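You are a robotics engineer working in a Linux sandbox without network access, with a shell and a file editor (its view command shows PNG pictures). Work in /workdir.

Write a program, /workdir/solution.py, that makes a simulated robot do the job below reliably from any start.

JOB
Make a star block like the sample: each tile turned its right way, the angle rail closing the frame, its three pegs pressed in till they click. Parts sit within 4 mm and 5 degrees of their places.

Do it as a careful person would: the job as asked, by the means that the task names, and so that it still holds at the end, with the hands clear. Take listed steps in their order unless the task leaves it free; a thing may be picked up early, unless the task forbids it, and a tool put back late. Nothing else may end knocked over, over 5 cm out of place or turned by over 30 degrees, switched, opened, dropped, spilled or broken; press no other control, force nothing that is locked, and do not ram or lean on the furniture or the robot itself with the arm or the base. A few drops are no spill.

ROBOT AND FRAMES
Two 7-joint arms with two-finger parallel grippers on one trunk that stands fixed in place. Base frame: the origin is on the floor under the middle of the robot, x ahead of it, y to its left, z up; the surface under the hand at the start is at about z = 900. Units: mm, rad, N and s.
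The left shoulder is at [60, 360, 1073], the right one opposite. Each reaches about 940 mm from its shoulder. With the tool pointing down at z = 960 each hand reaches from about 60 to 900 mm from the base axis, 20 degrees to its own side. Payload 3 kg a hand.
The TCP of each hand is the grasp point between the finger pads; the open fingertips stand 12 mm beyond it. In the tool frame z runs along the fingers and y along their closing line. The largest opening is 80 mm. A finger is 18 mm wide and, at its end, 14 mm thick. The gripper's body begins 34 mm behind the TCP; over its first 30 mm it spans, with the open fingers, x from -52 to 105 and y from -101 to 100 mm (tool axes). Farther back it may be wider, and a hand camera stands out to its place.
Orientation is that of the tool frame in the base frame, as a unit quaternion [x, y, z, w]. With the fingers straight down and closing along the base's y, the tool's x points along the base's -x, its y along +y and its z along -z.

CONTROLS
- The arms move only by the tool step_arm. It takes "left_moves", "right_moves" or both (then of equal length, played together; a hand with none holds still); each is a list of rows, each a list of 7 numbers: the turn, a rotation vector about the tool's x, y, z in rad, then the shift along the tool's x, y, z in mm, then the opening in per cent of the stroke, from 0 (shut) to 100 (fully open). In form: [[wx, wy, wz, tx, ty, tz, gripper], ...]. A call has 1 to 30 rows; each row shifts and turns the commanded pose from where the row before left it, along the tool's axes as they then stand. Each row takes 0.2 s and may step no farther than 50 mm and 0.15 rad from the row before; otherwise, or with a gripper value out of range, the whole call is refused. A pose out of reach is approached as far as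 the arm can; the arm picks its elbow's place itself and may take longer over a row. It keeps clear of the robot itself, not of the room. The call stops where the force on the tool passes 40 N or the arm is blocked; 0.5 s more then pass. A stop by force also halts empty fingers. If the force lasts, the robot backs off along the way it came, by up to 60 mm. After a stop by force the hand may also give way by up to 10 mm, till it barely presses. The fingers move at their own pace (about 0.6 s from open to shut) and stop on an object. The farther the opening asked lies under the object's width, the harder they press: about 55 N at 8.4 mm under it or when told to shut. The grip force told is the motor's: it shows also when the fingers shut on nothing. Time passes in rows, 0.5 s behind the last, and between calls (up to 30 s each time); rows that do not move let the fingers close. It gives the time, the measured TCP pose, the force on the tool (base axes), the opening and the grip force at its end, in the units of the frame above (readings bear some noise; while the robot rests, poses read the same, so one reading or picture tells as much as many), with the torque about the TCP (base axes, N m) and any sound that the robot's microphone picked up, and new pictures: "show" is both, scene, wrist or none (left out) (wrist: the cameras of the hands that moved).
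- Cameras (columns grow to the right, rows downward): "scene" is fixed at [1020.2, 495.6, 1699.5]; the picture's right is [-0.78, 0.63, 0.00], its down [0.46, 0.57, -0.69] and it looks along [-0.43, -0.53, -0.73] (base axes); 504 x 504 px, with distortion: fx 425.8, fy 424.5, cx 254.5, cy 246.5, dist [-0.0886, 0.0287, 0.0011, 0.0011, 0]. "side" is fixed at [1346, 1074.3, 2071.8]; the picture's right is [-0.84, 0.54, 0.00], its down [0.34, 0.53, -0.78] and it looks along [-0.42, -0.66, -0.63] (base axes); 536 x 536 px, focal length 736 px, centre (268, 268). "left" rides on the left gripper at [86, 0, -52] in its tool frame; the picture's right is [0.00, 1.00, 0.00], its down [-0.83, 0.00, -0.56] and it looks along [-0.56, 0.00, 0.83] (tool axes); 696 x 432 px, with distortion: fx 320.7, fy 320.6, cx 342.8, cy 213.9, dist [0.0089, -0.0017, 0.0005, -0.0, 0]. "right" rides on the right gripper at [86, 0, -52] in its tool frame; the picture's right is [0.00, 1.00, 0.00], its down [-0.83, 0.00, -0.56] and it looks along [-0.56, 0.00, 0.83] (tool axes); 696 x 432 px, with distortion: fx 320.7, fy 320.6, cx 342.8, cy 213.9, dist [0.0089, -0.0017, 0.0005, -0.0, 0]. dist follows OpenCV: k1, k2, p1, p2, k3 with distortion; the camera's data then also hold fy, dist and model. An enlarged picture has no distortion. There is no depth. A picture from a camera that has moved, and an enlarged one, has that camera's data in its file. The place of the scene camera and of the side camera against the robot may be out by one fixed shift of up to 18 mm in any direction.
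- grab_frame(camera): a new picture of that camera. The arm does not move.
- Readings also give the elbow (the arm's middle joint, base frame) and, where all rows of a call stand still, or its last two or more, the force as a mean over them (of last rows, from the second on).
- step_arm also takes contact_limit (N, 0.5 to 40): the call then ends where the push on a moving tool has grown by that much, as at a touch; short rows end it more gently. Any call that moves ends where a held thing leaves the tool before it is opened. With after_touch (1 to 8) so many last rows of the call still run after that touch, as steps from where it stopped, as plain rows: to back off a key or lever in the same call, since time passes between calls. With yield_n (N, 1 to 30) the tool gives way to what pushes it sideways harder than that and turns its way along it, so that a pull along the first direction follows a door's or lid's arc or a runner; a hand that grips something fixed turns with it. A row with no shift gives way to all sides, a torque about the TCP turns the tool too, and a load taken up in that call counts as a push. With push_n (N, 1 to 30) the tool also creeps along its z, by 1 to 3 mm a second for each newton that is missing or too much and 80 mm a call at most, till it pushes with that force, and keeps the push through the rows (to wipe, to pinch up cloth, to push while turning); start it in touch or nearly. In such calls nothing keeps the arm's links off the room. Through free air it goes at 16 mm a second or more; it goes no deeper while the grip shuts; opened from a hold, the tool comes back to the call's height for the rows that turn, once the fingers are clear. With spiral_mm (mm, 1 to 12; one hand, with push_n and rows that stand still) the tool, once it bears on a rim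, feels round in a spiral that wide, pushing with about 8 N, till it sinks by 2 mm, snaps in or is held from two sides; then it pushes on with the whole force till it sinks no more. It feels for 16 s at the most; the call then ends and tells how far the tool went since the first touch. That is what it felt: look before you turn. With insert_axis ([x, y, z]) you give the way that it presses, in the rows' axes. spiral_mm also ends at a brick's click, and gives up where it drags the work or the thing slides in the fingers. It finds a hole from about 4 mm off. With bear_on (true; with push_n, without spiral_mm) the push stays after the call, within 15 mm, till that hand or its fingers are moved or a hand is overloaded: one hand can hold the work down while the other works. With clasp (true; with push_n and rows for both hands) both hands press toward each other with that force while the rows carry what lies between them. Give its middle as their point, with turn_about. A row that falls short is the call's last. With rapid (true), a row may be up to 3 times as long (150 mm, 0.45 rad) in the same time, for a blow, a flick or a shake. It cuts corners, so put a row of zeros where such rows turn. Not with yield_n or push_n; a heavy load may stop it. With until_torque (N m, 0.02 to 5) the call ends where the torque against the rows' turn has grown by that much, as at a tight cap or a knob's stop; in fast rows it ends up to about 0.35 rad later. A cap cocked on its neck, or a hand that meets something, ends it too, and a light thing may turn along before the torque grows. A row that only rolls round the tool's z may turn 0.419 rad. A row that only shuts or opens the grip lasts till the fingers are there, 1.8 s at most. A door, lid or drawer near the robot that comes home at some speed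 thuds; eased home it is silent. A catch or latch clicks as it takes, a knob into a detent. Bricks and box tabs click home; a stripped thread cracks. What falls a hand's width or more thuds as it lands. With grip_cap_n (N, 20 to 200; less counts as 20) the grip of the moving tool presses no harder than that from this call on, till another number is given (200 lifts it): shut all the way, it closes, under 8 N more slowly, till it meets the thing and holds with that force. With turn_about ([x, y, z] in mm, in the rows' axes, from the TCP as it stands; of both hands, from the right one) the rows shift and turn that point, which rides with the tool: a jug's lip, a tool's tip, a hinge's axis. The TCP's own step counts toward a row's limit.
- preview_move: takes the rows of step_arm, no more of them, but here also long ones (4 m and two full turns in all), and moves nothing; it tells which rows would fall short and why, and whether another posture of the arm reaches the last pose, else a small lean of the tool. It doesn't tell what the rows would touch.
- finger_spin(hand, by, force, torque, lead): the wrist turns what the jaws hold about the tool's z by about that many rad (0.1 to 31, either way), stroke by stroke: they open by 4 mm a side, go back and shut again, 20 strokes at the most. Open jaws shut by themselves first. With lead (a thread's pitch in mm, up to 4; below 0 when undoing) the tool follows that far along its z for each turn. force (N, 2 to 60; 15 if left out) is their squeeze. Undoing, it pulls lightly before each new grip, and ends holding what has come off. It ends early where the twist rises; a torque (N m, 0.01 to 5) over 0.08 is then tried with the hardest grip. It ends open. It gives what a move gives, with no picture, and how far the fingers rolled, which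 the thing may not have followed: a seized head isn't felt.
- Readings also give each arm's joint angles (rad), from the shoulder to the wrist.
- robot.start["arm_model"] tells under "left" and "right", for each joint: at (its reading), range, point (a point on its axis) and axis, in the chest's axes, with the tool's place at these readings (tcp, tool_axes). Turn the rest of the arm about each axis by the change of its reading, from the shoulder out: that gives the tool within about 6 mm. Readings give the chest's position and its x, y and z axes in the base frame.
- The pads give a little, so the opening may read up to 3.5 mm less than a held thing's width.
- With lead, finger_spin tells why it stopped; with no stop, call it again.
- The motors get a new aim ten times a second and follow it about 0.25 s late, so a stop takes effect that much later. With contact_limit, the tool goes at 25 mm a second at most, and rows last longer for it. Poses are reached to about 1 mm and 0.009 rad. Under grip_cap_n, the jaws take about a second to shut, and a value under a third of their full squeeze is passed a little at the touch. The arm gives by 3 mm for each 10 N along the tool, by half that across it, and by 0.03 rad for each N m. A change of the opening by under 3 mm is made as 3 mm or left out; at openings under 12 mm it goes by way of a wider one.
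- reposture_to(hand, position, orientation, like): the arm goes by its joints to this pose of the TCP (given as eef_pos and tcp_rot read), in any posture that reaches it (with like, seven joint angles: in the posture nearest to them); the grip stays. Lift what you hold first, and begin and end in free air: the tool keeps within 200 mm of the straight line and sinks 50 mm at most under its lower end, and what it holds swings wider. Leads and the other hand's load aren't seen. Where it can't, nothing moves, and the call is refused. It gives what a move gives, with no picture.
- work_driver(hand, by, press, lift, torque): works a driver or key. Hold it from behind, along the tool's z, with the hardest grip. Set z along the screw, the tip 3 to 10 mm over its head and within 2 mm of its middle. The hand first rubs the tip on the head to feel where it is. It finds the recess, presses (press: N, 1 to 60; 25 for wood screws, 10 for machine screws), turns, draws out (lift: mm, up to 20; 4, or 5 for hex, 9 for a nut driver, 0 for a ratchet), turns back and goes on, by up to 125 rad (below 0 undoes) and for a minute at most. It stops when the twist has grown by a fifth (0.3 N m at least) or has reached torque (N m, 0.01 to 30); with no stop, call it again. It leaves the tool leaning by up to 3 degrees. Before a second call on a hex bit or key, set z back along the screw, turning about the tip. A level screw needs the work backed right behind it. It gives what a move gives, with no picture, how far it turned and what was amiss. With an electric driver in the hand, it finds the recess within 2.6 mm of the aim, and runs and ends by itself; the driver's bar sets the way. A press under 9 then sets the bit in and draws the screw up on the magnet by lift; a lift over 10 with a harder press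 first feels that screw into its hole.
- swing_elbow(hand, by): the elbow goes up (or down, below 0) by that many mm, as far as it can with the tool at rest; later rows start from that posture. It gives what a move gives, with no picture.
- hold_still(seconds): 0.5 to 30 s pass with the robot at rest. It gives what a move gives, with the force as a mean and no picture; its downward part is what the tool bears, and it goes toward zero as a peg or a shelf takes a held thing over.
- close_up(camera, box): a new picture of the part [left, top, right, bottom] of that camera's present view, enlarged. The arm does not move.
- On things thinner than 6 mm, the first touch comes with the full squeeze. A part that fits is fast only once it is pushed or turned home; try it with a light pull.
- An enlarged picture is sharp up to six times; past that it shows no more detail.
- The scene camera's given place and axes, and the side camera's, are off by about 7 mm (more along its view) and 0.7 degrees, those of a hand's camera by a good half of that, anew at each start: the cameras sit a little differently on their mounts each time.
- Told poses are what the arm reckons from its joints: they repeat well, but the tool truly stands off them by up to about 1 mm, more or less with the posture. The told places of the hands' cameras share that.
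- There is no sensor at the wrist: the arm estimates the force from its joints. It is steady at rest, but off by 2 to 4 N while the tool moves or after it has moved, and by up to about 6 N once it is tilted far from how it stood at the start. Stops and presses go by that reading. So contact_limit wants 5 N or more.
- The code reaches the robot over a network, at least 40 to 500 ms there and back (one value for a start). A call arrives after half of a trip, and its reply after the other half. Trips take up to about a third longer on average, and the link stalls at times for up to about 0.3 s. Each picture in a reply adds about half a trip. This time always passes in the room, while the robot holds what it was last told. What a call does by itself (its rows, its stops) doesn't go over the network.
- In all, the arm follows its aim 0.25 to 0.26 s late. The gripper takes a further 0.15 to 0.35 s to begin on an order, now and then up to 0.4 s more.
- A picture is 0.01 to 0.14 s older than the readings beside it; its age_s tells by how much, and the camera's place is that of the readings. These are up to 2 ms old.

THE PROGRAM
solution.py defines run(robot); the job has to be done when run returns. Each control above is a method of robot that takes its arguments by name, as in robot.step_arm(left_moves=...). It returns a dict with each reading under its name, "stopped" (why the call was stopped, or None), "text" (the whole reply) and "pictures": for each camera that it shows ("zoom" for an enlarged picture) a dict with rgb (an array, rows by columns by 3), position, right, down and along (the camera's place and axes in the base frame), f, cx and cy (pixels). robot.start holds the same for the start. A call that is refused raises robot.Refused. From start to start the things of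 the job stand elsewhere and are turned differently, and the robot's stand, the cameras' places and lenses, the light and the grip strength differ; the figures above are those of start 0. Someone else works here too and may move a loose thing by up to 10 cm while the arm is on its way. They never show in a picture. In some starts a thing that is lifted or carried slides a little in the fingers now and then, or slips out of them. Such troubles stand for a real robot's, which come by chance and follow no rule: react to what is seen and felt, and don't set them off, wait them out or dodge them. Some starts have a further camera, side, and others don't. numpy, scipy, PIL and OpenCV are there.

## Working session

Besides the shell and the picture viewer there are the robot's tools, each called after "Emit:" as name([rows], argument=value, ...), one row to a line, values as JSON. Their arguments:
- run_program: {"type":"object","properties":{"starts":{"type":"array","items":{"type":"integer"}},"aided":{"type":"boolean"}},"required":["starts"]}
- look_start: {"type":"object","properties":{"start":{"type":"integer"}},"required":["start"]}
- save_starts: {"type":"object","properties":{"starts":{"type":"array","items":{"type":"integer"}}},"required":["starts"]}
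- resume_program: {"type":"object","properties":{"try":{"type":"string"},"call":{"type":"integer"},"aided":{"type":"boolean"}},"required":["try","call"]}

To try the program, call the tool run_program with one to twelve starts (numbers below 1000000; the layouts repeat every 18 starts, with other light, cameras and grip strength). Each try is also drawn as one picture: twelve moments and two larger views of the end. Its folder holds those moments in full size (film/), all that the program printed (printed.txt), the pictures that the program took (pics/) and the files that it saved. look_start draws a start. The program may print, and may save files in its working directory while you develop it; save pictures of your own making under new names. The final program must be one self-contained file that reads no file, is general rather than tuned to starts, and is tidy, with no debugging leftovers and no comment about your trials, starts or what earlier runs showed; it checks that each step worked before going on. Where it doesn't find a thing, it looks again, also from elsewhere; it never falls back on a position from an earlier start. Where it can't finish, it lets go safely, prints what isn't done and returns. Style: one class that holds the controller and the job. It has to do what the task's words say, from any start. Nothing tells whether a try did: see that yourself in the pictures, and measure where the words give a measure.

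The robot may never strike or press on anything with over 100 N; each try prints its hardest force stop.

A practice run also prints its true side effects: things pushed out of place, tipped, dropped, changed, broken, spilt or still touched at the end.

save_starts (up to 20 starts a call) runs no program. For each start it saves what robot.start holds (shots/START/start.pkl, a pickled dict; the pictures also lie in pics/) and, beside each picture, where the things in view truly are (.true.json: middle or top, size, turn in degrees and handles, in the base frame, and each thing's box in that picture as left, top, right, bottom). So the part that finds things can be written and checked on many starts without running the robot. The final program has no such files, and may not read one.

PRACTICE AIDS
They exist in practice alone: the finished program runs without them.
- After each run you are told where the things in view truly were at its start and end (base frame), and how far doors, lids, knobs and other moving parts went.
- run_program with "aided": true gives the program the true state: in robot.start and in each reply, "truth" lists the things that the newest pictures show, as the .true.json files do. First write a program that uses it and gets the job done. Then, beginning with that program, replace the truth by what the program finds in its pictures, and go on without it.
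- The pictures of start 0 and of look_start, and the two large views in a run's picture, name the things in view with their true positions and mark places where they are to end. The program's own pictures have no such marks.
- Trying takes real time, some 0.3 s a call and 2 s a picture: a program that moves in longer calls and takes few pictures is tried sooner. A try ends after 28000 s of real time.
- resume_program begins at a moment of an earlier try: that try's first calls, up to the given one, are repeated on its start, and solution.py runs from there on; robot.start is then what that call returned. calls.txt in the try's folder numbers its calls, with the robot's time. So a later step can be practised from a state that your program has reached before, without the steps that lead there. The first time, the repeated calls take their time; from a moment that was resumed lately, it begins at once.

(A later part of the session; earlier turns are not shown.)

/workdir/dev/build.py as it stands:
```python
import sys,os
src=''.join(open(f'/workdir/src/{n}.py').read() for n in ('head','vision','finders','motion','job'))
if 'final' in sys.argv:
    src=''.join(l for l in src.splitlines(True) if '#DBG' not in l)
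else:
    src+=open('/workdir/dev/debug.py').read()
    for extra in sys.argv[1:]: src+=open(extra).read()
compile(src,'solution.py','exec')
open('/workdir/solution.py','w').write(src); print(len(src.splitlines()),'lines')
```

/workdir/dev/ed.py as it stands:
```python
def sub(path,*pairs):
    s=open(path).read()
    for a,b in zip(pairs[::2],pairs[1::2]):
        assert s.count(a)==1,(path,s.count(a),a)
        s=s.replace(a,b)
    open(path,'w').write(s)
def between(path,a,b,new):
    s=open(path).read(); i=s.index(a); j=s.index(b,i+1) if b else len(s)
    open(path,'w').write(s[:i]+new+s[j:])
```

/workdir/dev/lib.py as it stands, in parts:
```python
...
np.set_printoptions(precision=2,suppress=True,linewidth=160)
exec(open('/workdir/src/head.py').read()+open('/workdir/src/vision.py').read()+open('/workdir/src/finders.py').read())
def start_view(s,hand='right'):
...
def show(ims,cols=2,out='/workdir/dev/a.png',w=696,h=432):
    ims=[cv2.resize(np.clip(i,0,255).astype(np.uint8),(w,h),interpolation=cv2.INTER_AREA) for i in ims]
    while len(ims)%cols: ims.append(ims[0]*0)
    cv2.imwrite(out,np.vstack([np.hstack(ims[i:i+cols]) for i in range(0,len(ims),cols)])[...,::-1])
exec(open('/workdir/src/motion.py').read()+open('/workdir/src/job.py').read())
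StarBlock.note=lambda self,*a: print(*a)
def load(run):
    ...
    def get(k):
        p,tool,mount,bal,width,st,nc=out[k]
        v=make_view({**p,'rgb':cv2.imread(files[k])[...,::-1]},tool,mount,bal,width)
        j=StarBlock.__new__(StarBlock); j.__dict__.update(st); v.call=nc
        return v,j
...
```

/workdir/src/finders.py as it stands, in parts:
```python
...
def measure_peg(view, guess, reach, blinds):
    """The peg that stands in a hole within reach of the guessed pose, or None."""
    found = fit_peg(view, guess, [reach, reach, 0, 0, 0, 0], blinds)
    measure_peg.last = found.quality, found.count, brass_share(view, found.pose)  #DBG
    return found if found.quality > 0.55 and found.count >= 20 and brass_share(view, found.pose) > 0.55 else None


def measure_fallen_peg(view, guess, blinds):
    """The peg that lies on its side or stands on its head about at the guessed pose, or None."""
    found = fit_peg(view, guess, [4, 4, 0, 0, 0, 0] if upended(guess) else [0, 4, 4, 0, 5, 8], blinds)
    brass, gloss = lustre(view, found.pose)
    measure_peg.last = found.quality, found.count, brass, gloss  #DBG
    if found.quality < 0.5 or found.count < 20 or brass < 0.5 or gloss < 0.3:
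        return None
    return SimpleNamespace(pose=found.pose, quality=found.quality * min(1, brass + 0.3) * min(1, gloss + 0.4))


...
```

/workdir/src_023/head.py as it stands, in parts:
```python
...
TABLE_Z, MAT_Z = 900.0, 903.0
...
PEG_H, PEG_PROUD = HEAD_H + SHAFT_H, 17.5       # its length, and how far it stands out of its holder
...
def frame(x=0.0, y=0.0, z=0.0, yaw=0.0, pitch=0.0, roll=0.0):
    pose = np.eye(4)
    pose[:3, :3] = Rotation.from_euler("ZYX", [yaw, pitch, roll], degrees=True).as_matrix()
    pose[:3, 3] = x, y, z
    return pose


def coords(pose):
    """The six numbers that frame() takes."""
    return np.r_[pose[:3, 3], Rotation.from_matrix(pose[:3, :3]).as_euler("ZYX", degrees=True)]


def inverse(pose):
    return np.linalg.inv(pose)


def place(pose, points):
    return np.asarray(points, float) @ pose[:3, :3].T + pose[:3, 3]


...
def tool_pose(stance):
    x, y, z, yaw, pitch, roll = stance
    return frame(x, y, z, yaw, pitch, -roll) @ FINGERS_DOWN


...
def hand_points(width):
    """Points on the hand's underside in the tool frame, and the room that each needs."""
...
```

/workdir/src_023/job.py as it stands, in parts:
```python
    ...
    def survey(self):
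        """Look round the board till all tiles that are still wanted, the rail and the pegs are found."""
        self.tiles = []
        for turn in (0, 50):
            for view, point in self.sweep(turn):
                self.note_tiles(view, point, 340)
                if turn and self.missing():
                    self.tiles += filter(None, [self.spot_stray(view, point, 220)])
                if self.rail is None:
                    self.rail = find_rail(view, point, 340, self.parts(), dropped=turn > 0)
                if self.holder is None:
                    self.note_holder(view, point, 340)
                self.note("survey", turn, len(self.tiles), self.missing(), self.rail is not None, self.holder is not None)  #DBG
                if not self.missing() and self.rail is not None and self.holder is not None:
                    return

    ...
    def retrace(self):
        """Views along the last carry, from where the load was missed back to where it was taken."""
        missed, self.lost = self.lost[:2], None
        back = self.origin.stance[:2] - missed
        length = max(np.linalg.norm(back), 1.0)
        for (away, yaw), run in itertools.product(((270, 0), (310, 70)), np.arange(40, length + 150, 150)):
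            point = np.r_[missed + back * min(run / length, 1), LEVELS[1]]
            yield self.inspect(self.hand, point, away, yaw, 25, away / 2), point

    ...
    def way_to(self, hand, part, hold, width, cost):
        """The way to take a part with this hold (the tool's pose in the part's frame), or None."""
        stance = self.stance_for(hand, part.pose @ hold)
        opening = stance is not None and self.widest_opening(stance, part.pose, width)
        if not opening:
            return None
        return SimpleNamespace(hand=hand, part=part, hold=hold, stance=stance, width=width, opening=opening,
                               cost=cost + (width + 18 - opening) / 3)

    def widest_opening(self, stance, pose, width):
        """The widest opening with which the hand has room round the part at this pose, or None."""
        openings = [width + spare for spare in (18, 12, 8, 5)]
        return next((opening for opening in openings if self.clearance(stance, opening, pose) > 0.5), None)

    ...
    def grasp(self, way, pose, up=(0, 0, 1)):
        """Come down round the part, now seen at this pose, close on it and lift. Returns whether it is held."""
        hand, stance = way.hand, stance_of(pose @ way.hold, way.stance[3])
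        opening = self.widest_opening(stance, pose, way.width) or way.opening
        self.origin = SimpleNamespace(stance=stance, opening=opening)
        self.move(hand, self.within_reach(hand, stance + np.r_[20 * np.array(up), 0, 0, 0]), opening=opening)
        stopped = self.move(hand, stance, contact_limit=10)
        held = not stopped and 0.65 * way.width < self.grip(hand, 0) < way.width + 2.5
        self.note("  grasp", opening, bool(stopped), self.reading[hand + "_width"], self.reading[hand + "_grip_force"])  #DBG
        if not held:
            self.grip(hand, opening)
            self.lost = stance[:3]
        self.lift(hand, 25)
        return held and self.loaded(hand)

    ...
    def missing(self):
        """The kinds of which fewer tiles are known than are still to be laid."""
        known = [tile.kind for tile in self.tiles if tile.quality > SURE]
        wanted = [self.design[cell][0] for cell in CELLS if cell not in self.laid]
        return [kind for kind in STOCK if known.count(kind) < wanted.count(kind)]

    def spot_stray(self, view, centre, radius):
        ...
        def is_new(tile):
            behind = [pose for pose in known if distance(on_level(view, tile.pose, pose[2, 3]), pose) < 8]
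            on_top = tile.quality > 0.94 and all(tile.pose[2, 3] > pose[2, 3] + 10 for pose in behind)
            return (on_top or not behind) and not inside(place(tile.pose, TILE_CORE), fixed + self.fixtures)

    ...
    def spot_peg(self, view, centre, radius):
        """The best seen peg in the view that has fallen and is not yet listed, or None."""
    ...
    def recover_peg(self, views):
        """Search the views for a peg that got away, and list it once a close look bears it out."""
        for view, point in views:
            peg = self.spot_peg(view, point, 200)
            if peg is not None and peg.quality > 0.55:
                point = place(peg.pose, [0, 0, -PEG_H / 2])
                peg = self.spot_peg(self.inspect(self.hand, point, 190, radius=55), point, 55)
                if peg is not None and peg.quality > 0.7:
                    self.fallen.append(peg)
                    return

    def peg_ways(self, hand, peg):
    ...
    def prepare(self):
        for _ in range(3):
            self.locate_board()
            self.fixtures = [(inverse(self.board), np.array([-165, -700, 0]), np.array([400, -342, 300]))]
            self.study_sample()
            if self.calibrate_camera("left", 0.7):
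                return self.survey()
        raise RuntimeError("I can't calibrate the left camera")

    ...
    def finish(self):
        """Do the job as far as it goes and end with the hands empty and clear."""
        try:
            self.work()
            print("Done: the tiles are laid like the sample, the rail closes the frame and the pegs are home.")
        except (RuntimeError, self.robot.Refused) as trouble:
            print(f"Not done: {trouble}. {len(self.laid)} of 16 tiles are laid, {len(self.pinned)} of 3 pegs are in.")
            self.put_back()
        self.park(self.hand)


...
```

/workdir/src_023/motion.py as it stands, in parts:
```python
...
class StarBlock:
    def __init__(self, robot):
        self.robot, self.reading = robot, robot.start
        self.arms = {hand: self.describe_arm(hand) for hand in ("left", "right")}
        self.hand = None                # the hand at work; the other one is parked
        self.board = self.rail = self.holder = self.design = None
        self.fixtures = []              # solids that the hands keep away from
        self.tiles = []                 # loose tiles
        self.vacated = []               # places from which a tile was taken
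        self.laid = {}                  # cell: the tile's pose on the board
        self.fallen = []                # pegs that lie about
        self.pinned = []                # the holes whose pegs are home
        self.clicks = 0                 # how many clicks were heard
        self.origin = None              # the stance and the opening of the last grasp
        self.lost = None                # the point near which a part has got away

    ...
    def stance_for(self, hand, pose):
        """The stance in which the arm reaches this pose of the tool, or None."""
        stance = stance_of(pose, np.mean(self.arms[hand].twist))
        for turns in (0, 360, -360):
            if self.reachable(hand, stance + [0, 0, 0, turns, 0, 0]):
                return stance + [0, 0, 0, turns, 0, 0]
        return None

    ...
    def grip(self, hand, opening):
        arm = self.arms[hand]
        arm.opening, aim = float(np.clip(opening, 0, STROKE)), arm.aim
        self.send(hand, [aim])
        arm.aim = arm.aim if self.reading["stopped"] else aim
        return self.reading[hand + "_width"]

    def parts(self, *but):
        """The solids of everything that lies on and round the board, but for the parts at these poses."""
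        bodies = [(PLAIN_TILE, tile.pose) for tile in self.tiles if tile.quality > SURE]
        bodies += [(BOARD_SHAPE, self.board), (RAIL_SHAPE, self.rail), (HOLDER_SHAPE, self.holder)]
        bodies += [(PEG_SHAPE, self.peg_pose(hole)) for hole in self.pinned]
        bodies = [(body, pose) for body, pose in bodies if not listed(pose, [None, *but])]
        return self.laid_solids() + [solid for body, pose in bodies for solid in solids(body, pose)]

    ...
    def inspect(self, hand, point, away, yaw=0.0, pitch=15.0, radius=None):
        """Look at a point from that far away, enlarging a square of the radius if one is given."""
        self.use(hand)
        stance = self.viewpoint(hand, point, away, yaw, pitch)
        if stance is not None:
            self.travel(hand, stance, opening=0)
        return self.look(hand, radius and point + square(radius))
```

```bash
cd /workdir && cat > /tmp/e.py <<'E'
exec(open('/workdir/dev/ed.py').read())
sub('/workdir/src/job.py','np.array([-165, -700, 0])','np.array([-165, -700, -20])',
'''                if turn and self.missing():''','''                if turn and self.origin is not None and self.missing():''',
'''        back = self.origin.stance[:2] - missed
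''','''        back = np.zeros(2) if self.origin is None else self.origin.stance[:2] - missed
''',
'pose[2, 3]), pose) < 8]','pose[2, 3]), pose) < 15]')
E
python3 /tmp/e.py; grep -n "fallen\|peg " runs/023_start1/log.txt | tail -22 | cut -c1-200; echo; grep -n "fallen\|peg \|grasp\|STOP" runs/023_start4/log.txt | tail -70 | head -24 | cut -c1-220
```

```text
252: 1067 p129 c554 fallen [455.8 -144.7 907.4 -160.1 94.6 91.9] [427.7 -152.1 908.2 20.8 86.4 64.0]
253: 1073 p130 c556 fallen [457.2 -144.3 907.5 -156.5 89.6 54.6] [441.3 -150.5 900.0 -180.0 180.0 49.6]
254: 1084 p132 c560 fallen [456.9 -143.4 907.5 -155.9 90.6 83.3] [756.3 -428.7 900.0 -180.0 180.0 57.9]
255: 1090 p133 c562 fallen [457.0 -144.4 907.5 -156.5 90.1 60.6] [431.5 -151.2 900.0 -180.0 180.0 58.7]
256: 1095 p134 c564 fallen
257: 1100 p135 c566 fallen
258: 1104 p136 c568 fallen
259: 1108 p137 c570 fallen [590.1 -220.2 940.5 156.5 90.3 55.4] [741.7 -425.6 908.2 -90.3 72.4 44.2]
260: 1114 p138 c572 fallen
261: 1117 p139 c574 fallen [457.2 -143.9 907.5 -155.5 91.6 73.1]
262: 1122 p140 c576 fallen [457.3 -144.4 907.5 -156.5 90.0 59.9]
263: 1127 p141 c578 fallen
264: 1137 p143 c582 fallen
265: 1143 p144 c584 fallen
266: 1148 p145 c586 fallen
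267: 1152 p146 c588 fallen [959.9 197.9 910.6 110.3 94.3 64.0]
268: 1152 p147 c589 fallen [963.7 197.9 910.5 97.2 92.3 64.4] [966.9 257.5 907.6 -95.0 95.1 61.5]
269: 1167 p148 c591 fallen [759.8 -423.2 907.5 -117.2 90.7 49.8] [734.0 -444.0 907.5 30.5 88.1 48.3]
270: 1174 p149 c593 fallen [457.5 -144.3 907.5 -156.1 91.6 90.0] [443.4 -149.9 907.5 19.5 92.6 31.5]
271: 1181 p150 c595 fallen
272: 1184 p151 c597 fallen [455.7 -144.6 907.5 -158.5 91.7 88.4] [442.9 -152.8 907.4 61.7 92.2 45.9]
273: 1191 p152 c599 fallen

208:  872 p100 c480 fallen [632.0 113.9 910.5 -112.5 90.6 92.9] [621.7 94.4 903.0 -180.0 180.0 63.2]
209:  877 p101 c482 fallen [632.2 114.1 910.5 -112.0 89.3 88.2] [622.9 95.4 903.0 -180.0 180.0 53.4]
210:  883 p102 c484 peg left [631.8 113.0 919.7 68.0 50.0 0.0] [0.0 -0.1 -0.6 0.0 -0.6 -0.4] 0.83 55 0.85 1.75
211:  886 p102 c486 STOP left stopped in row 2 (left hand): the force on the tool changed by as much [631.5 112.6 919.7 67.6 50.6 -0.0] [0.4 -0.1 6.4 0.1 -0.1 0.1]
212:  886 p102 c486   grasp 33.00 True 33.10 0.00
213:  891 p103 c490 fallen [631.9 114.2 910.5 -112.4 89.3 97.6] [621.5 77.7 910.6 71.4 87.6 65.7]
214:  897 p104 c492 fallen [632.1 113.9 910.5 -112.1 89.1 84.3] [623.2 80.6 910.2 71.4 89.0 61.9]
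215:  904 p105 c494 peg left [631.7 112.8 919.7 67.9 50.0 0.0] [0.0 0.1 -0.3 0.0 -0.2 -0.2] 0.92 61 0.85 1.75
216:  907 p105 c496 STOP left stopped in row 2 (left hand): the force on the tool changed by as much [631.6 112.5 919.7 67.7 50.2 -0.0] [0.3 -0.5 6.2 0.0 -0.0 0.1]
217:  907 p105 c496   grasp 33.00 True 33.10 0.00
218:  913 p106 c500 fallen [631.7 114.0 910.5 -112.2 89.6 97.6] [622.4 80.4 910.5 81.5 87.4 64.0]
219:  919 p107 c502 fallen [632.2 113.8 910.5 -112.0 89.3 88.2] [618.5 79.1 910.5 72.7 89.7 61.9]
220:  926 p108 c504 peg left [631.7 112.7 919.7 68.0 50.0 -0.0] [0.0 -0.1 -0.4 0.0 -0.6 -0.4] 0.77 51 0.85 1.75
221:  929 p108 c506 STOP left stopped in row 2 (left hand): the force on the tool changed by as much [631.5 112.5 919.7 67.6 50.6 -0.0] [-0.4 0.4 6.7 0.0 -0.0 0.0]
222:  929 p108 c506   grasp 33.00 True 33.10 0.20
223:  934 p109 c510 fallen [631.6 113.6 910.4 -112.1 92.7 100.0] [619.5 87.2 903.0 -180.0 180.0 50.9]
224:  940 p110 c512 fallen [632.4 113.8 910.5 -112.0 89.1 88.2] [635.6 131.2 910.8 -101.7 93.9 46.8]
225:  947 p111 c514 peg left [631.9 112.7 919.7 68.0 50.0 0.0] [0.0 -0.4 -0.5 0.0 -0.8 -0.5] 0.83 55 0.83 1.73
226:  950 p111 c516 STOP left stopped in row 2 (left hand): the force on the tool changed by as much [631.5 112.6 919.7 67.5 50.8 -0.0] [0.5 0.0 6.7 -0.2 -0.2 0.2]
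227:  950 p111 c516   grasp 33.00 True 33.10 0.00
228:  955 p112 c520 fallen [631.8 114.0 910.5 -112.2 91.1 97.6] [623.4 91.6 903.0 -180.0 180.0 60.5]
229:  961 p113 c522 fallen [632.3 113.9 910.5 -111.9 88.9 84.3] [622.9 91.0 903.0 -180.0 180.0 47.4]
230:  968 p114 c524 peg left [631.8 112.8 919.7 68.1 50.0 0.0] [0.0 -0.2 -0.3 0.0 -1.0 -0.2] 0.76 50 0.85 1.78
231:  971 p114 c526 STOP left stopped in row 1 (left hand): the force on the tool changed by as much [631.6 112.7 919.7 67.9 51.0 -0.0] [-0.0 -0.3 7.1 0.2 0.1 -0.1]
```

```bash
cd /workdir && cat > dev/t63.py <<'E'
exec(open('/workdir/dev/lib.py').read())
g=load('023_start1'); h=load('023_start4')
ims=[]
for k in (130,133):
    v,j=g(k)
    p=frame(457.2,-144.3,907.5,-156.5)@frame(pitch=-89)
    f=measure_fallen_peg(v,p,[]); print(measure_peg.last)
    im=v.image.copy(); ims.append(im)
v,j=h(102); ims.append(v.image); 
v,j=h(100); ims.append(v.image)
print(coords(j.board))
st=np.array([631.8,113.0,919.7,68.0,50.0,0.0])
pts,_=hand_points(33); P=place(inverse(j.board),place(tool_pose(st),pts))+[0,0,MAT_Z]
print(P[np.argsort(P[:,2])[:30]].round())
show(ims)
E
python3 dev/t63.py; grep -n "step_arm" runs/023_start4/calls.txt | sed -n 1,2p | cut -c1-200; grep "^486\|^ 486" runs/023_start4/calls.txt | cut -c1-400
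```

```text
(np.float64(0.7758620689655172), 45, np.float64(1.0), np.float32(0.3029902))
(np.float64(0.8275862068965517), 48, np.float64(1.0), np.float32(0.31712222))
[664.46 -75.04 903.    -0.05   0.     0.  ]
[[-49. 191. 905.]
 [-56. 193. 905.]
 [-62. 196. 905.]
 [-12. 176. 905.]
 [-19. 178. 905.]
 [ -6. 173. 905.]
 [ 13. 243. 909.]
 [-28. 259. 909.]
 [ -7. 251. 909.]
 [-52. 185. 912.]
 [-21. 173. 912.]
 [-15. 170. 912.]
 [-65. 191. 912.]
 [ -8. 168. 912.]
 [-58. 188. 912.]
 [-57. 209. 917.]
 [ -1. 186. 917.]
 [-60. 183. 919.]
 [-54. 180. 919.]
 [-10. 163. 919.]
 [-23. 168. 919.]
 [-67. 185. 919.]
 [-17. 165. 919.]
 [  9. 234. 920.]
 [-11. 242. 920.]
 [-31. 250. 920.]
 [  7. 190. 922.]
 [-61. 217. 922.]
 [-59. 204. 924.]
 [ -3. 181. 924.]]
1:1 3.2 s step_arm
2:2 4.6 s step_arm
486 885.7 s step_arm
```

View /workdir/dev/a.png

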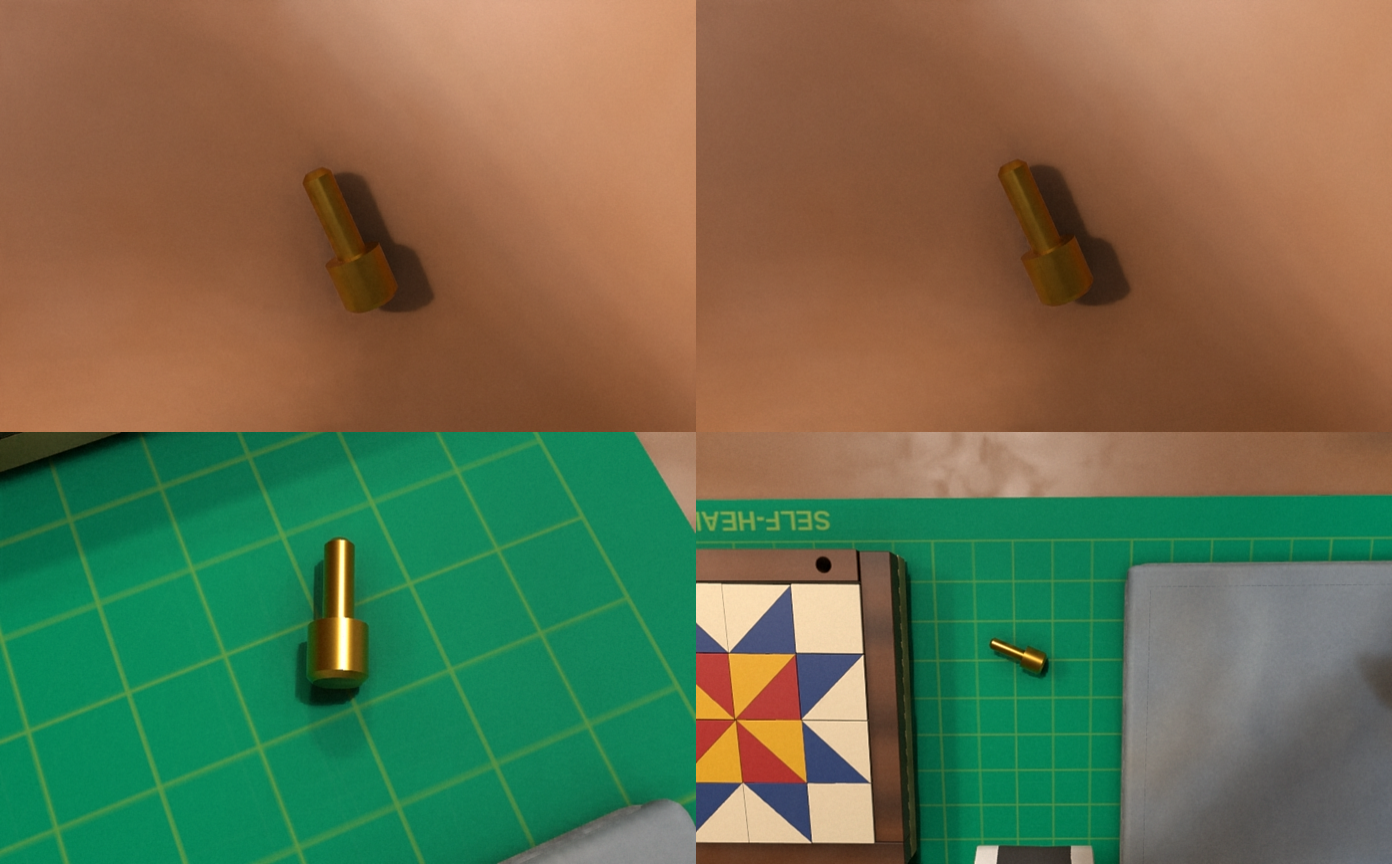

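```bash
cd /workdir && cat > /tmp/e.py <<'E'
exec(open('/workdir/dev/ed.py').read())
sub('/workdir/src/finders.py',' or brass < 0.5 or gloss < 0.3:',' or brass < 0.5:')
sub('/workdir/src/job.py',
'''            peg = self.spot_peg(view, point, 200)
            if peg is not None and peg.quality > 0.55:
                point = place(peg.pose, [0, 0, -PEG_H / 2])
                peg = self.spot_peg(self.inspect(self.hand, point, 190, radius=55), point, 55)
                if peg is not None and peg.quality > 0.7:
                    self.fallen.append(peg)
                    return
''','''            glimpse = self.spot_peg(view, point, 200)
            if glimpse is None or glimpse.quality < 0.55:
                continue
            point = place(glimpse.pose, [0, 0, -PEG_H / 2])
            view = self.inspect(self.hand, point, 190, radius=55)
            pegs = [self.spot_peg(view, point, 55)]
            if glimpse.quality > 0.8:
                pegs.append(measure_fallen_peg(view, glimpse.pose, self.parts()))
            for peg, bar in zip(pegs, (0.7, 0.45)):
                if peg is not None and peg.quality > bar:
                    self.fallen.append(peg)
                    return
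''',
'''        stance = self.stance_for(hand, part.pose @ hold)
        opening = stance is not None and self.widest_opening(stance, part.pose, width)
        if not opening:
''','''        stance = self.stance_for(hand, part.pose @ hold)
        opening = stance is not None and self.widest_opening(stance, part.pose, width)
        gaps = (np.abs(coords(inverse(pose) @ part.pose @ hold)) for pose in self.blocked)
        if not opening or any(np.all(gap < (6, 6, 6, 6, 3, 3)) for gap in gaps):
''',
'''        if not held:
            self.grip(hand, opening)
''','''        if stopped:
            self.blocked.append(tool_pose(stance))
        if not held:
            self.grip(hand, opening)
''',
'''        except (RuntimeError, self.robot.Refused) as trouble:
''','''        except Exception as trouble:
            import traceback; self.note(traceback.format_exc())  #DBG
''')
sub('/workdir/src/motion.py','''        self.tiles = []                 # loose tiles
''','''        self.blocked = []               # poses of the tool at which the hand met something unseen
        self.tiles = []                 # loose tiles
''')
E
python3 /tmp/e.py; python3 - <<'E'
import re
s=open('/workdir/dev/lib.py').read()
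if 'blocked' not in s:
    s=s.replace("j.__dict__.update(st);","j.blocked=[]; j.__dict__.update(st);")
    open('/workdir/dev/lib.py','w').write(s)
E
cat dev/res.py
```

```text
# python3 dev/res.py RUN PIC body.py  -> solution.py that restores the job state at that picture and runs body(job); prints call number
import sys, pickle, base64, zlib, subprocess, glob
run,k,body=sys.argv[1],int(sys.argv[2]),sys.argv[3]
out=[]
with open(f'/workdir/runs/{run}/views.pk','rb') as f:
    while True:
        try: out.append(pickle.load(f))
        except EOFError: break
st,nc=out[k][5],out[k][6]
st.pop('npic',None)
base=st.pop('base',0)
blob=base64.b64encode(zlib.compress(pickle.dumps(st))).decode()
open('/workdir/dev/_res.py','w').write(f'''
def _run(robot):
    import pickle, base64, zlib
    job = StarBlock.__new__(StarBlock)
    job.__dict__.update(_DEFAULTS())
    job.__dict__.update(pickle.loads(zlib.decompress(base64.b64decode("{blob}"))))
    job.robot, job.reading = robot, robot.start
    robot.ncall = {nc}
    body(job)
def _DEFAULTS(): return dict(pinned=[], fallen=[], clicks=0, lost=None, origin=None)
'''+open(body).read())
subprocess.run(['python3','/workdir/dev/build.py','/workdir/dev/_res.py'])
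print('resume',run,'call',nc)
```

```bash
cd /workdir && sed -i 's/dict(pinned=\[\], /dict(blocked=[], pinned=[], /' dev/res.py && python3 dev/build.py && python3 -c "import ast;ast.parse(open('solution.py').read())" && tail -3 solution.py
```

```text
2078 lines
    try: _run(_Count(robot))
    except Exception: print(traceback.format_exc()[-600:])
    print("cpu %.0f" % (time.process_time() - t))
```

Emit:
run_program(starts=[108,109,110,111,112,113,114,115,116])

```text
start 108: the program ran to its end; ended at 870 s after 499 calls; force stops 0; side effects: none; picture: runs/024_start108/film.png
truly, at the start (base frame, mm): tile board middle [765.0, -175.0, 917.0], turned -90.0 degrees; plain tile middle [557.0, -441.0, 908.0], turned -61.0 degrees; triangle tile middle [562.0, -108.0, 908.0], turned 87.0 degrees; triangle tile middle [894.0, 5.0, 911.0], turned 4.0 degrees; plain tile middle [574.0, 38.0, 908.0], turned 177.0 degrees; triangle tile middle [894.0, -396.0, 911.0], turned -90.0 degrees; triangle tile middle [746.0, 5.0, 911.0], turned 2.0 degrees; triangle tile middle [820.0, 5.0, 911.0], turned 91.0 degrees; triangle tile middle [581.0, -25.0, 908.0], turned -71.0 degrees; triangle tile middle [564.0, -174.0, 908.0], turned 15.0 degrees; triangle tile middle [672.0, -396.0, 911.0], turned -178.0 degrees; triangle tile middle [569.0, -341.0, 908.0], turned -99.0 degrees; triangle tile middle [580.0, 107.0, 908.0], turned -174.0 degrees; plain tile middle [746.0, -396.0, 911.0], turned 175.0 degrees; triangle tile middle [584.0, -240.0, 908.0], turned -167.0 degrees; triangle tile middle [820.0, -396.0, 911.0], turned -180.0 degrees
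truly, at the end (base frame, mm): tile board middle [766.0, -175.0, 917.0], turned -90.0 degrees; plain tile middle [707.0, -114.0, 925.0], turned 0.0 degrees; triangle tile middle [827.0, -154.0, 925.0], turned 90.0 degrees; triangle tile middle [706.0, -154.0, 925.0], turned 0.0 degrees; plain tile middle [828.0, -234.0, 925.0], turned -180.0 degrees; triangle tile middle [706.0, -194.0, 925.0], turned -90.0 degrees; triangle tile middle [746.0, -154.0, 925.0], turned 0.0 degrees; triangle tile middle [747.0, -194.0, 925.0], turned 90.0 degrees; triangle tile middle [787.0, -114.0, 925.0], turned -90.0 degrees; triangle tile middle [788.0, -234.0, 925.0], turned 0.0 degrees; triangle tile middle [787.0, -194.0, 925.0], turned -180.0 degrees; triangle tile middle [787.0, -154.0, 925.0], turned -90.0 degrees; triangle tile middle [747.0, -114.0, 925.0], turned 180.0 degrees; plain tile middle [707.0, -235.0, 925.0], turned -180.0 degrees; triangle tile middle [748.0, -235.0, 925.0], turned 90.0 degrees; triangle tile middle [827.0, -194.0, 925.0], turned -180.0 degrees
Done: the tiles are laid like the sample, the rail closes the frame and the pegs are home.
cpu 42

start 109: the program ran to its end; ended at 903 s after 479 calls; force stops 0; side effects: none; picture: runs/024_start109/film.png
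truly, at the start (base frame, mm): tile board middle [665.0, -125.0, 917.0], turned -90.0 degrees; plain tile middle [465.0, -372.0, 908.0], turned -88.0 degrees; triangle tile middle [459.0, -56.0, 908.0], turned 96.0 degrees; triangle tile middle [794.0, 55.0, 911.0], turned 4.0 degrees; plain tile middle [482.0, 70.0, 908.0], turned 174.0 degrees; triangle tile middle [794.0, -346.0, 911.0], turned -90.0 degrees; triangle tile middle [646.0, 55.0, 911.0], turned 2.0 degrees; triangle tile middle [720.0, 55.0, 911.0], turned 91.0 degrees; triangle tile middle [486.0, 12.0, 908.0], turned -90.0 degrees; triangle tile middle [466.0, -127.0, 908.0], turned 0.0 degrees; triangle tile middle [572.0, -346.0, 911.0], turned -178.0 degrees; triangle tile middle [471.0, -305.0, 908.0], turned -83.0 degrees; triangle tile middle [468.0, 195.0, 908.0], turned -165.0 degrees; plain tile middle [646.0, -346.0, 911.0], turned 175.0 degrees; triangle tile middle [457.0, -195.0, 908.0], turned 172.0 degrees; triangle tile middle [720.0, -346.0, 911.0], turned -180.0 degrees
truly, at the end (base frame, mm): tile board middle [666.0, -125.0, 917.0], turned -90.0 degrees; plain tile middle [727.0, -185.0, 925.0], turned -90.0 degrees; triangle tile middle [727.0, -104.0, 925.0], turned 90.0 degrees; triangle tile middle [606.0, -144.0, 925.0], turned -90.0 degrees; plain tile middle [606.0, -64.0, 925.0], turned 179.0 degrees; triangle tile middle [647.0, -186.0, 925.0], turned 89.0 degrees; triangle tile middle [647.0, -104.0, 925.0], turned 0.0 degrees; triangle tile middle [647.0, -145.0, 925.0], turned 90.0 degrees; triangle tile middle [687.0, -64.0, 925.0], turned -90.0 degrees; triangle tile middle [687.0, -185.0, 925.0], turned -1.0 degrees; triangle tile middle [687.0, -144.0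, 925.0], turned -180.0 degrees; triangle tile middle [687.0, -104.0, 925.0], turned -90.0 degrees; triangle tile middle [647.0, -64.0, 925.0], turned 180.0 degrees; plain tile middle [607.0, -185.0, 925.0], turned -91.0 degrees; triangle tile middle [727.0, -145.0, 925.0], turned -180.0 degrees; triangle tile middle [607.0, -104.0, 925.0], turned 0.0 degrees
Done: the tiles are laid like the sample, the rail closes the frame and the pegs are home.
cpu 39

start 110: the program ran to its end; ended at 839 s after 458 calls; force stops 0; side effects: none; picture: runs/024_start110/film.png
truly, at the start (base frame, mm): tile board middle [665.0, -125.0, 917.0], turned -90.0 degrees; plain tile middle [474.0, -362.0, 908.0], turned -103.0 degrees; triangle tile middle [479.0, -76.0, 908.0], turned 82.0 degrees; triangle tile middle [794.0, 55.0, 911.0], turned 4.0 degrees; plain tile middle [473.0, 86.0, 908.0], turned -177.0 degrees; triangle tile middle [794.0, -346.0, 911.0], turned -90.0 degrees; triangle tile middle [646.0, 55.0, 911.0], turned 2.0 degrees; triangle tile middle [720.0, 55.0, 911.0], turned 91.0 degrees; triangle tile middle [475.0, 16.0, 908.0], turned -85.0 degrees; triangle tile middle [482.0, -138.0, 908.0], turned -7.0 degrees; triangle tile middle [572.0, -346.0, 911.0], turned -178.0 degrees; triangle tile middle [468.0, -283.0, 908.0], turned -92.0 degrees; triangle tile middle [465.0, 179.0, 908.0], turned -172.0 degrees; plain tile middle [646.0, -346.0, 911.0], turned 175.0 degrees; triangle tile middle [509.0, -207.0, 910.0], turned 137.0 degrees; triangle tile middle [720.0, -346.0, 911.0], turned -180.0 degrees
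truly, at the end (base frame, mm): tile board middle [665.0, -125.0, 917.0], turned -90.0 degrees; plain tile middle [606.0, -64.0, 925.0], turned -90.0 degrees; triangle tile middle [726.0, -104.0, 925.0], turned 90.0 degrees; triangle tile middle [605.0, -145.0, 925.0], turned -90.0 degrees; plain tile middle [726.0, -185.0, 925.0], turned 180.0 degrees; triangle tile middle [646.0, -185.0, 925.0], turned 90.0 degrees; triangle tile middle [646.0, -104.0, 925.0], turned 0.0 degrees; triangle tile middle [645.0, -144.0, 925.0], turned 90.0 degrees; triangle tile middle [686.0, -64.0, 925.0], turned -90.0 degrees; triangle tile middle [686.0, -185.0, 925.0], turned 0.0 degrees; triangle tile middle [686.0, -145.0, 925.0], turned -180.0 degrees; triangle tile middle [686.0, -104.0, 925.0], turned -90.0 degrees; triangle tile middle [727.0, -144.0, 925.0], turned 180.0 degrees; plain tile middle [606.0, -185.0, 925.0], turned -90.0 degrees; triangle tile middle [646.0, -64.0, 925.0], turned 180.0 degrees; triangle tile middle [606.0, -104.0, 925.0], turned 0.0 degrees
Done: the tiles are laid like the sample, the rail closes the frame and the pegs are home.
cpu 37

start 111: the program ran to its end; ended at 860 s after 456 calls; force stops 0; side effects: none; picture: runs/024_start111/film.png
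truly, at the start (base frame, mm): tile board middle [665.0, -225.0, 917.0], turned -90.0 degrees; plain tile middle [473.0, -460.0, 908.0], turned -98.0 degrees; triangle tile middle [455.0, -170.0, 908.0], turned 65.0 degrees; triangle tile middle [794.0, -45.0, 911.0], turned 4.0 degrees; plain tile middle [476.0, -19.0, 908.0], turned -172.0 degrees; triangle tile middle [794.0, -446.0, 911.0], turned -90.0 degrees; triangle tile middle [646.0, -45.0, 911.0], turned 2.0 degrees; triangle tile middle [720.0, -45.0, 911.0], turned 91.0 degrees; triangle tile middle [460.0, -93.0, 908.0], turned -103.0 degrees; triangle tile middle [471.0, -239.0, 908.0], turned -11.0 degrees; triangle tile middle [572.0, -446.0, 911.0], turned -178.0 degrees; triangle tile middle [461.0, -401.0, 908.0], turned -84.0 degrees; triangle tile middle [450.0, 57.0, 908.0], turned -146.0 degrees; plain tile middle [646.0, -446.0, 911.0], turned 175.0 degrees; triangle tile middle [474.0, -333.0, 908.0], turned -170.0 degrees; triangle tile middle [720.0, -446.0, 911.0], turned -180.0 degrees
truly, at the end (base frame, mm): tile board middle [665.0, -225.0, 917.0], turned -90.0 degrees; plain tile middle [606.0, -164.0, 925.0], turned -90.0 degrees; triangle tile middle [726.0, -204.0, 925.0], turned 90.0 degrees; triangle tile middle [645.0, -284.0, 925.0], turned 89.0 degrees; plain tile middle [605.0, -284.0, 925.0], turned 179.0 degrees; triangle tile middle [604.0, -204.0, 925.0], turned 0.0 degrees; triangle tile middle [646.0, -204.0, 925.0], turned 0.0 degrees; triangle tile middle [646.0, -244.0, 925.0], turned 90.0 degrees; triangle tile middle [686.0, -164.0, 925.0], turned -90.0 degrees; triangle tile middle [685.0, -284.0, 925.0], turned 0.0 degrees; triangle tile middle [686.0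, -244.0, 925.0], turned 180.0 degrees; triangle tile middle [686.0, -204.0, 925.0], turned -90.0 degrees; triangle tile middle [605.0, -244.0, 925.0], turned -90.0 degrees; plain tile middle [726.0, -285.0, 925.0], turned 180.0 degrees; triangle tile middle [646.0, -164.0, 925.0], turned 180.0 degrees; triangle tile middle [726.0, -244.0, 925.0], turned 180.0 degrees
Done: the tiles are laid like the sample, the rail closes the frame and the pegs are home.
cpu 48

start 112: the program ran to its end; ended at 821 s after 474 calls; force stops 0; side effects: none; picture: runs/024_start112/film.png
truly, at the start (base frame, mm): tile board middle [665.0, -75.0, 917.0], turned -90.0 degrees; plain tile middle [485.0, -334.0, 908.0], turned -78.0 degrees; triangle tile middle [462.0, -16.0, 908.0], turned 90.0 degrees; triangle tile middle [794.0, 105.0, 911.0], turned 4.0 degrees; plain tile middle [475.0, 132.0, 908.0], turned -161.0 degrees; triangle tile middle [794.0, -296.0, 911.0], turned -90.0 degrees; triangle tile middle [646.0, 105.0, 911.0], turned 2.0 degrees; triangle tile middle [720.0, 105.0, 911.0], turned 91.0 degrees; triangle tile middle [471.0, 65.0, 908.0], turned -105.0 degrees; triangle tile middle [473.0, -77.0, 908.0], turned -18.0 degrees; triangle tile middle [572.0, -296.0, 911.0], turned -178.0 degrees; triangle tile middle [456.0, -234.0, 908.0], turned -100.0 degrees; triangle tile middle [452.0, 212.0, 908.0], turned -170.0 degrees; plain tile middle [646.0, -296.0, 911.0], turned 175.0 degrees; triangle tile middle [462.0, -153.0, 908.0], turned 160.0 degrees; triangle tile middle [720.0, -296.0, 911.0], turned -180.0 degrees
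truly, at the end (base frame, mm): tile board middle [665.0, -75.0, 917.0], turned -90.0 degrees; plain tile middle [606.0, -14.0, 925.0], turned 0.0 degrees; triangle tile middle [727.0, -54.0, 925.0], turned 90.0 degrees; triangle tile middle [606.0, -94.0, 925.0], turned -90.0 degrees; plain tile middle [727.0, -135.0, 925.0], turned 180.0 degrees; triangle tile middle [646.0, -136.0, 925.0], turned 89.0 degrees; triangle tile middle [646.0, -54.0, 925.0], turned -1.0 degrees; triangle tile middle [647.0, -95.0, 925.0], turned 90.0 degrees; triangle tile middle [687.0, -14.0, 925.0], turned -90.0 degrees; triangle tile middle [687.0, -134.0, 925.0], turned 0.0 degrees; triangle tile middle [687.0, -94.0, 925.0], turned -180.0 degrees; triangle tile middle [687.0, -54.0, 925.0], turned -90.0 degrees; triangle tile middle [727.0, -94.0, 925.0], turned -180.0 degrees; plain tile middle [607.0, -134.0, 925.0], turned -91.0 degrees; triangle tile middle [646.0, -14.0, 925.0], turned 180.0 degrees; triangle tile middle [606.0, -54.0, 925.0], turned 0.0 degrees
Done: the tiles are laid like the sample, the rail closes the frame and the pegs are home.
cpu 39

start 113: the program ran to its end; ended at 887 s after 483 calls; force stops 0; side effects: none; picture: runs/024_start113/film.png
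truly, at the start (base frame, mm): tile board middle [765.0, -75.0, 917.0], turned -90.0 degrees; plain tile middle [559.0, -350.0, 908.0], turned -116.0 degrees; triangle tile middle [559.0, 0.0, 908.0], turned 90.0 degrees; triangle tile middle [894.0, 105.0, 911.0], turned 4.0 degrees; plain tile middle [567.0, 136.0, 908.0], turned -39.0 degrees; triangle tile middle [894.0, -296.0, 911.0], turned -90.0 degrees; triangle tile middle [746.0, 105.0, 911.0], turned 2.0 degrees; triangle tile middle [820.0, 105.0, 911.0], turned 91.0 degrees; triangle tile middle [579.0, 64.0, 908.0], turned -89.0 degrees; triangle tile middle [558.0, -73.0, 908.0], turned -7.0 degrees; triangle tile middle [672.0, -296.0, 911.0], turned -178.0 degrees; triangle tile middle [553.0, -268.0, 908.0], turned -79.0 degrees; triangle tile middle [567.0, 203.0, 908.0], turned 180.0 degrees; plain tile middle [746.0, -296.0, 911.0], turned 175.0 degrees; triangle tile middle [566.0, -147.0, 908.0], turned 174.0 degrees; triangle tile middle [820.0, -296.0, 911.0], turned -180.0 degrees
truly, at the end (base frame, mm): tile board middle [765.0, -75.0, 917.0], turned -90.0 degrees; plain tile middle [827.0, -136.0, 925.0], turned -90.0 degrees; triangle tile middle [826.0, -55.0, 925.0], turned 90.0 degrees; triangle tile middle [705.0, -54.0, 925.0], turned 0.0 degrees; plain tile middle [705.0, -14.0, 925.0], turned 0.0 degrees; triangle tile middle [705.0, -94.0, 925.0], turned -90.0 degrees; triangle tile middle [746.0, -54.0, 925.0], turned 0.0 degrees; triangle tile middle [746.0, -94.0, 925.0], turned 90.0 degrees; triangle tile middle [787.0, -14.0, 925.0], turned -90.0 degrees; triangle tile middle [787.0, -136.0, 925.0], turned 0.0 degrees; triangle tile middle [786.0, -95.0, 925.0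], turned 180.0 degrees; triangle tile middle [786.0, -54.0, 925.0], turned -90.0 degrees; triangle tile middle [826.0, -95.0, 925.0], turned 180.0 degrees; plain tile middle [707.0, -136.0, 925.0], turned -90.0 degrees; triangle tile middle [746.0, -14.0, 925.0], turned 180.0 degrees; triangle tile middle [747.0, -135.0, 925.0], turned 90.0 degrees
Done: the tiles are laid like the sample, the rail closes the frame and the pegs are home.
cpu 42

start 114: the program ran to its end; ended at 790 s after 436 calls; force stops 0; side effects: none; picture: runs/024_start114/film.png
truly, at the start (base frame, mm): tile board middle [715.0, -225.0, 917.0], turned -90.0 degrees; plain tile middle [508.0, -451.0, 908.0], turned -99.0 degrees; triangle tile middle [508.0, -166.0, 908.0], turned 91.0 degrees; triangle tile middle [844.0, -45.0, 911.0], turned 4.0 degrees; plain tile middle [535.0, -19.0, 908.0], turned 175.0 degrees; triangle tile middle [844.0, -446.0, 911.0], turned -90.0 degrees; triangle tile middle [696.0, -45.0, 911.0], turned 2.0 degrees; triangle tile middle [770.0, -45.0, 911.0], turned 91.0 degrees; triangle tile middle [528.0, -95.0, 908.0], turned -94.0 degrees; triangle tile middle [527.0, -253.0, 908.0], turned -1.0 degrees; triangle tile middle [622.0, -446.0, 911.0], turned -178.0 degrees; triangle tile middle [508.0, -379.0, 908.0], turned -95.0 degrees; triangle tile middle [513.0, 59.0, 908.0], turned 172.0 degrees; plain tile middle [696.0, -446.0, 911.0], turned 175.0 degrees; triangle tile middle [527.0, -316.0, 908.0], turned 180.0 degrees; triangle tile middle [770.0, -446.0, 911.0], turned -180.0 degrees
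truly, at the end (base frame, mm): tile board middle [716.0, -224.0, 917.0], turned -90.0 degrees; plain tile middle [656.0, -163.0, 925.0], turned -90.0 degrees; triangle tile middle [777.0, -203.0, 925.0], turned 90.0 degrees; triangle tile middle [656.0, -243.0, 925.0], turned -90.0 degrees; plain tile middle [777.0, -285.0, 925.0], turned -180.0 degrees; triangle tile middle [697.0, -285.0, 925.0], turned 90.0 degrees; triangle tile middle [697.0, -203.0, 925.0], turned 0.0 degrees; triangle tile middle [696.0, -243.0, 925.0], turned 90.0 degrees; triangle tile middle [737.0, -163.0, 925.0], turned -90.0 degrees; triangle tile middle [737.0, -284.0, 925.0], turned 0.0 degrees; triangle tile middle [737.0, -243.0, 925.0], turned -180.0 degrees; triangle tile middle [737.0, -203.0, 925.0], turned -90.0 degrees; triangle tile middle [697.0, -163.0, 925.0], turned -180.0 degrees; plain tile middle [657.0, -284.0, 925.0], turned 180.0 degrees; triangle tile middle [777.0, -243.0, 925.0], turned -180.0 degrees; triangle tile middle [656.0, -203.0, 925.0], turned 0.0 degrees
Done: the tiles are laid like the sample, the rail closes the frame and the pegs are home.
cpu 39

start 115: the program ran to its end; ended at 751 s after 449 calls; force stops 0; side effects: none; picture: runs/024_start115/film.png
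truly, at the start (base frame, mm): tile board middle [715.0, -175.0, 917.0], turned -90.0 degrees; plain tile middle [503.0, -445.0, 908.0], turned -94.0 degrees; triangle tile middle [531.0, -129.0, 908.0], turned 89.0 degrees; triangle tile middle [844.0, 5.0, 911.0], turned 4.0 degrees; plain tile middle [507.0, 47.0, 908.0], turned -174.0 degrees; triangle tile middle [844.0, -396.0, 911.0], turned -90.0 degrees; triangle tile middle [696.0, 5.0, 911.0], turned 2.0 degrees; triangle tile middle [770.0, 5.0, 911.0], turned 91.0 degrees; triangle tile middle [521.0, -54.0, 908.0], turned -118.0 degrees; triangle tile middle [518.0, -197.0, 908.0], turned 2.0 degrees; triangle tile middle [622.0, -396.0, 911.0], turned -178.0 degrees; triangle tile middle [509.0, -327.0, 908.0], turned -79.0 degrees; triangle tile middle [509.0, 111.0, 908.0], turned -169.0 degrees; plain tile middle [696.0, -396.0, 911.0], turned 175.0 degrees; triangle tile middle [531.0, -254.0, 908.0], turned -180.0 degrees; triangle tile middle [770.0, -396.0, 911.0], turned -180.0 degrees
truly, at the end (base frame, mm): tile board middle [716.0, -175.0, 917.0], turned -90.0 degrees; plain tile middle [776.0, -235.0, 925.0], turned -90.0 degrees; triangle tile middle [777.0, -154.0, 925.0], turned 90.0 degrees; triangle tile middle [656.0, -194.0, 925.0], turned -90.0 degrees; plain tile middle [656.0, -114.0, 925.0], turned 180.0 degrees; triangle tile middle [696.0, -236.0, 925.0], turned 90.0 degrees; triangle tile middle [697.0, -154.0, 925.0], turned 0.0 degrees; triangle tile middle [696.0, -195.0, 925.0], turned 90.0 degrees; triangle tile middle [736.0, -114.0, 925.0], turned -90.0 degrees; triangle tile middle [736.0, -235.0, 925.0], turned 0.0 degrees; triangle tile middle [737.0,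 -194.0, 925.0], turned -180.0 degrees; triangle tile middle [737.0, -154.0, 925.0], turned -90.0 degrees; triangle tile middle [696.0, -114.0, 925.0], turned -180.0 degrees; plain tile middle [656.0, -234.0, 925.0], turned 180.0 degrees; triangle tile middle [777.0, -194.0, 925.0], turned -180.0 degrees; triangle tile middle [656.0, -154.0, 925.0], turned 0.0 degrees
Done: the tiles are laid like the sample, the rail closes the frame and the pegs are home.
cpu 39

start 116: the program ran to its end; ended at 933 s after 465 calls; force stops 0; side effects: none; picture: runs/024_start116/film.png
truly, at the start (base frame, mm): tile board middle [665.0, -175.0, 917.0], turned -90.0 degrees; plain tile middle [485.0, -445.0, 908.0], turned -81.0 degrees; triangle tile middle [475.0, -112.0, 908.0], turned 103.0 degrees; triangle tile middle [794.0, 5.0, 911.0], turned 4.0 degrees; plain tile middle [471.0, 19.0, 908.0], turned 179.0 degrees; triangle tile middle [794.0, -396.0, 911.0], turned -90.0 degrees; triangle tile middle [646.0, 5.0, 911.0], turned 2.0 degrees; triangle tile middle [720.0, 5.0, 911.0], turned 91.0 degrees; triangle tile middle [488.0, -43.0, 908.0], turned -92.0 degrees; triangle tile middle [459.0, -176.0, 908.0], turned 1.0 degrees; triangle tile middle [572.0, -396.0, 911.0], turned -178.0 degrees; triangle tile middle [469.0, -342.0, 908.0], turned -70.0 degrees; triangle tile middle [471.0, 88.0, 908.0], turned 154.0 degrees; plain tile middle [646.0, -396.0, 911.0], turned 175.0 degrees; triangle tile middle [468.0, -253.0, 908.0], turned 125.0 degrees; triangle tile middle [720.0, -396.0, 911.0], turned -180.0 degrees
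truly, at the end (base frame, mm): tile board middle [666.0, -175.0, 917.0], turned -90.0 degrees; plain tile middle [605.0, -114.0, 925.0], turned 0.0 degrees; triangle tile middle [727.0, -154.0, 925.0], turned 90.0 degrees; triangle tile middle [607.0, -194.0, 925.0], turned -90.0 degrees; plain tile middle [727.0, -235.0, 925.0], turned -180.0 degrees; triangle tile middle [607.0, -154.0, 925.0], turned 0.0 degrees; triangle tile middle [647.0, -154.0, 925.0], turned 0.0 degrees; triangle tile middle [647.0, -194.0, 925.0], turned 90.0 degrees; triangle tile middle [687.0, -114.0, 925.0], turned -90.0 degrees; triangle tile middle [687.0, -235.0, 925.0], turned 0.0 degrees; triangle tile middle [687.0, -194.0, 925.0], turned -180.0 degrees; triangle tile middle [687.0, -154.0, 925.0], turned -90.0 degrees; triangle tile middle [647.0, -114.0, 925.0], turned -180.0 degrees; plain tile middle [607.0, -235.0, 925.0], turned -180.0 degrees; triangle tile middle [647.0, -235.0, 925.0], turned 90.0 degrees; triangle tile middle [727.0, -194.0, 925.0], turned -180.0 degrees
Done: the tiles are laid like the sample, the rail closes the frame and the pegs are home.
cpu 41
```

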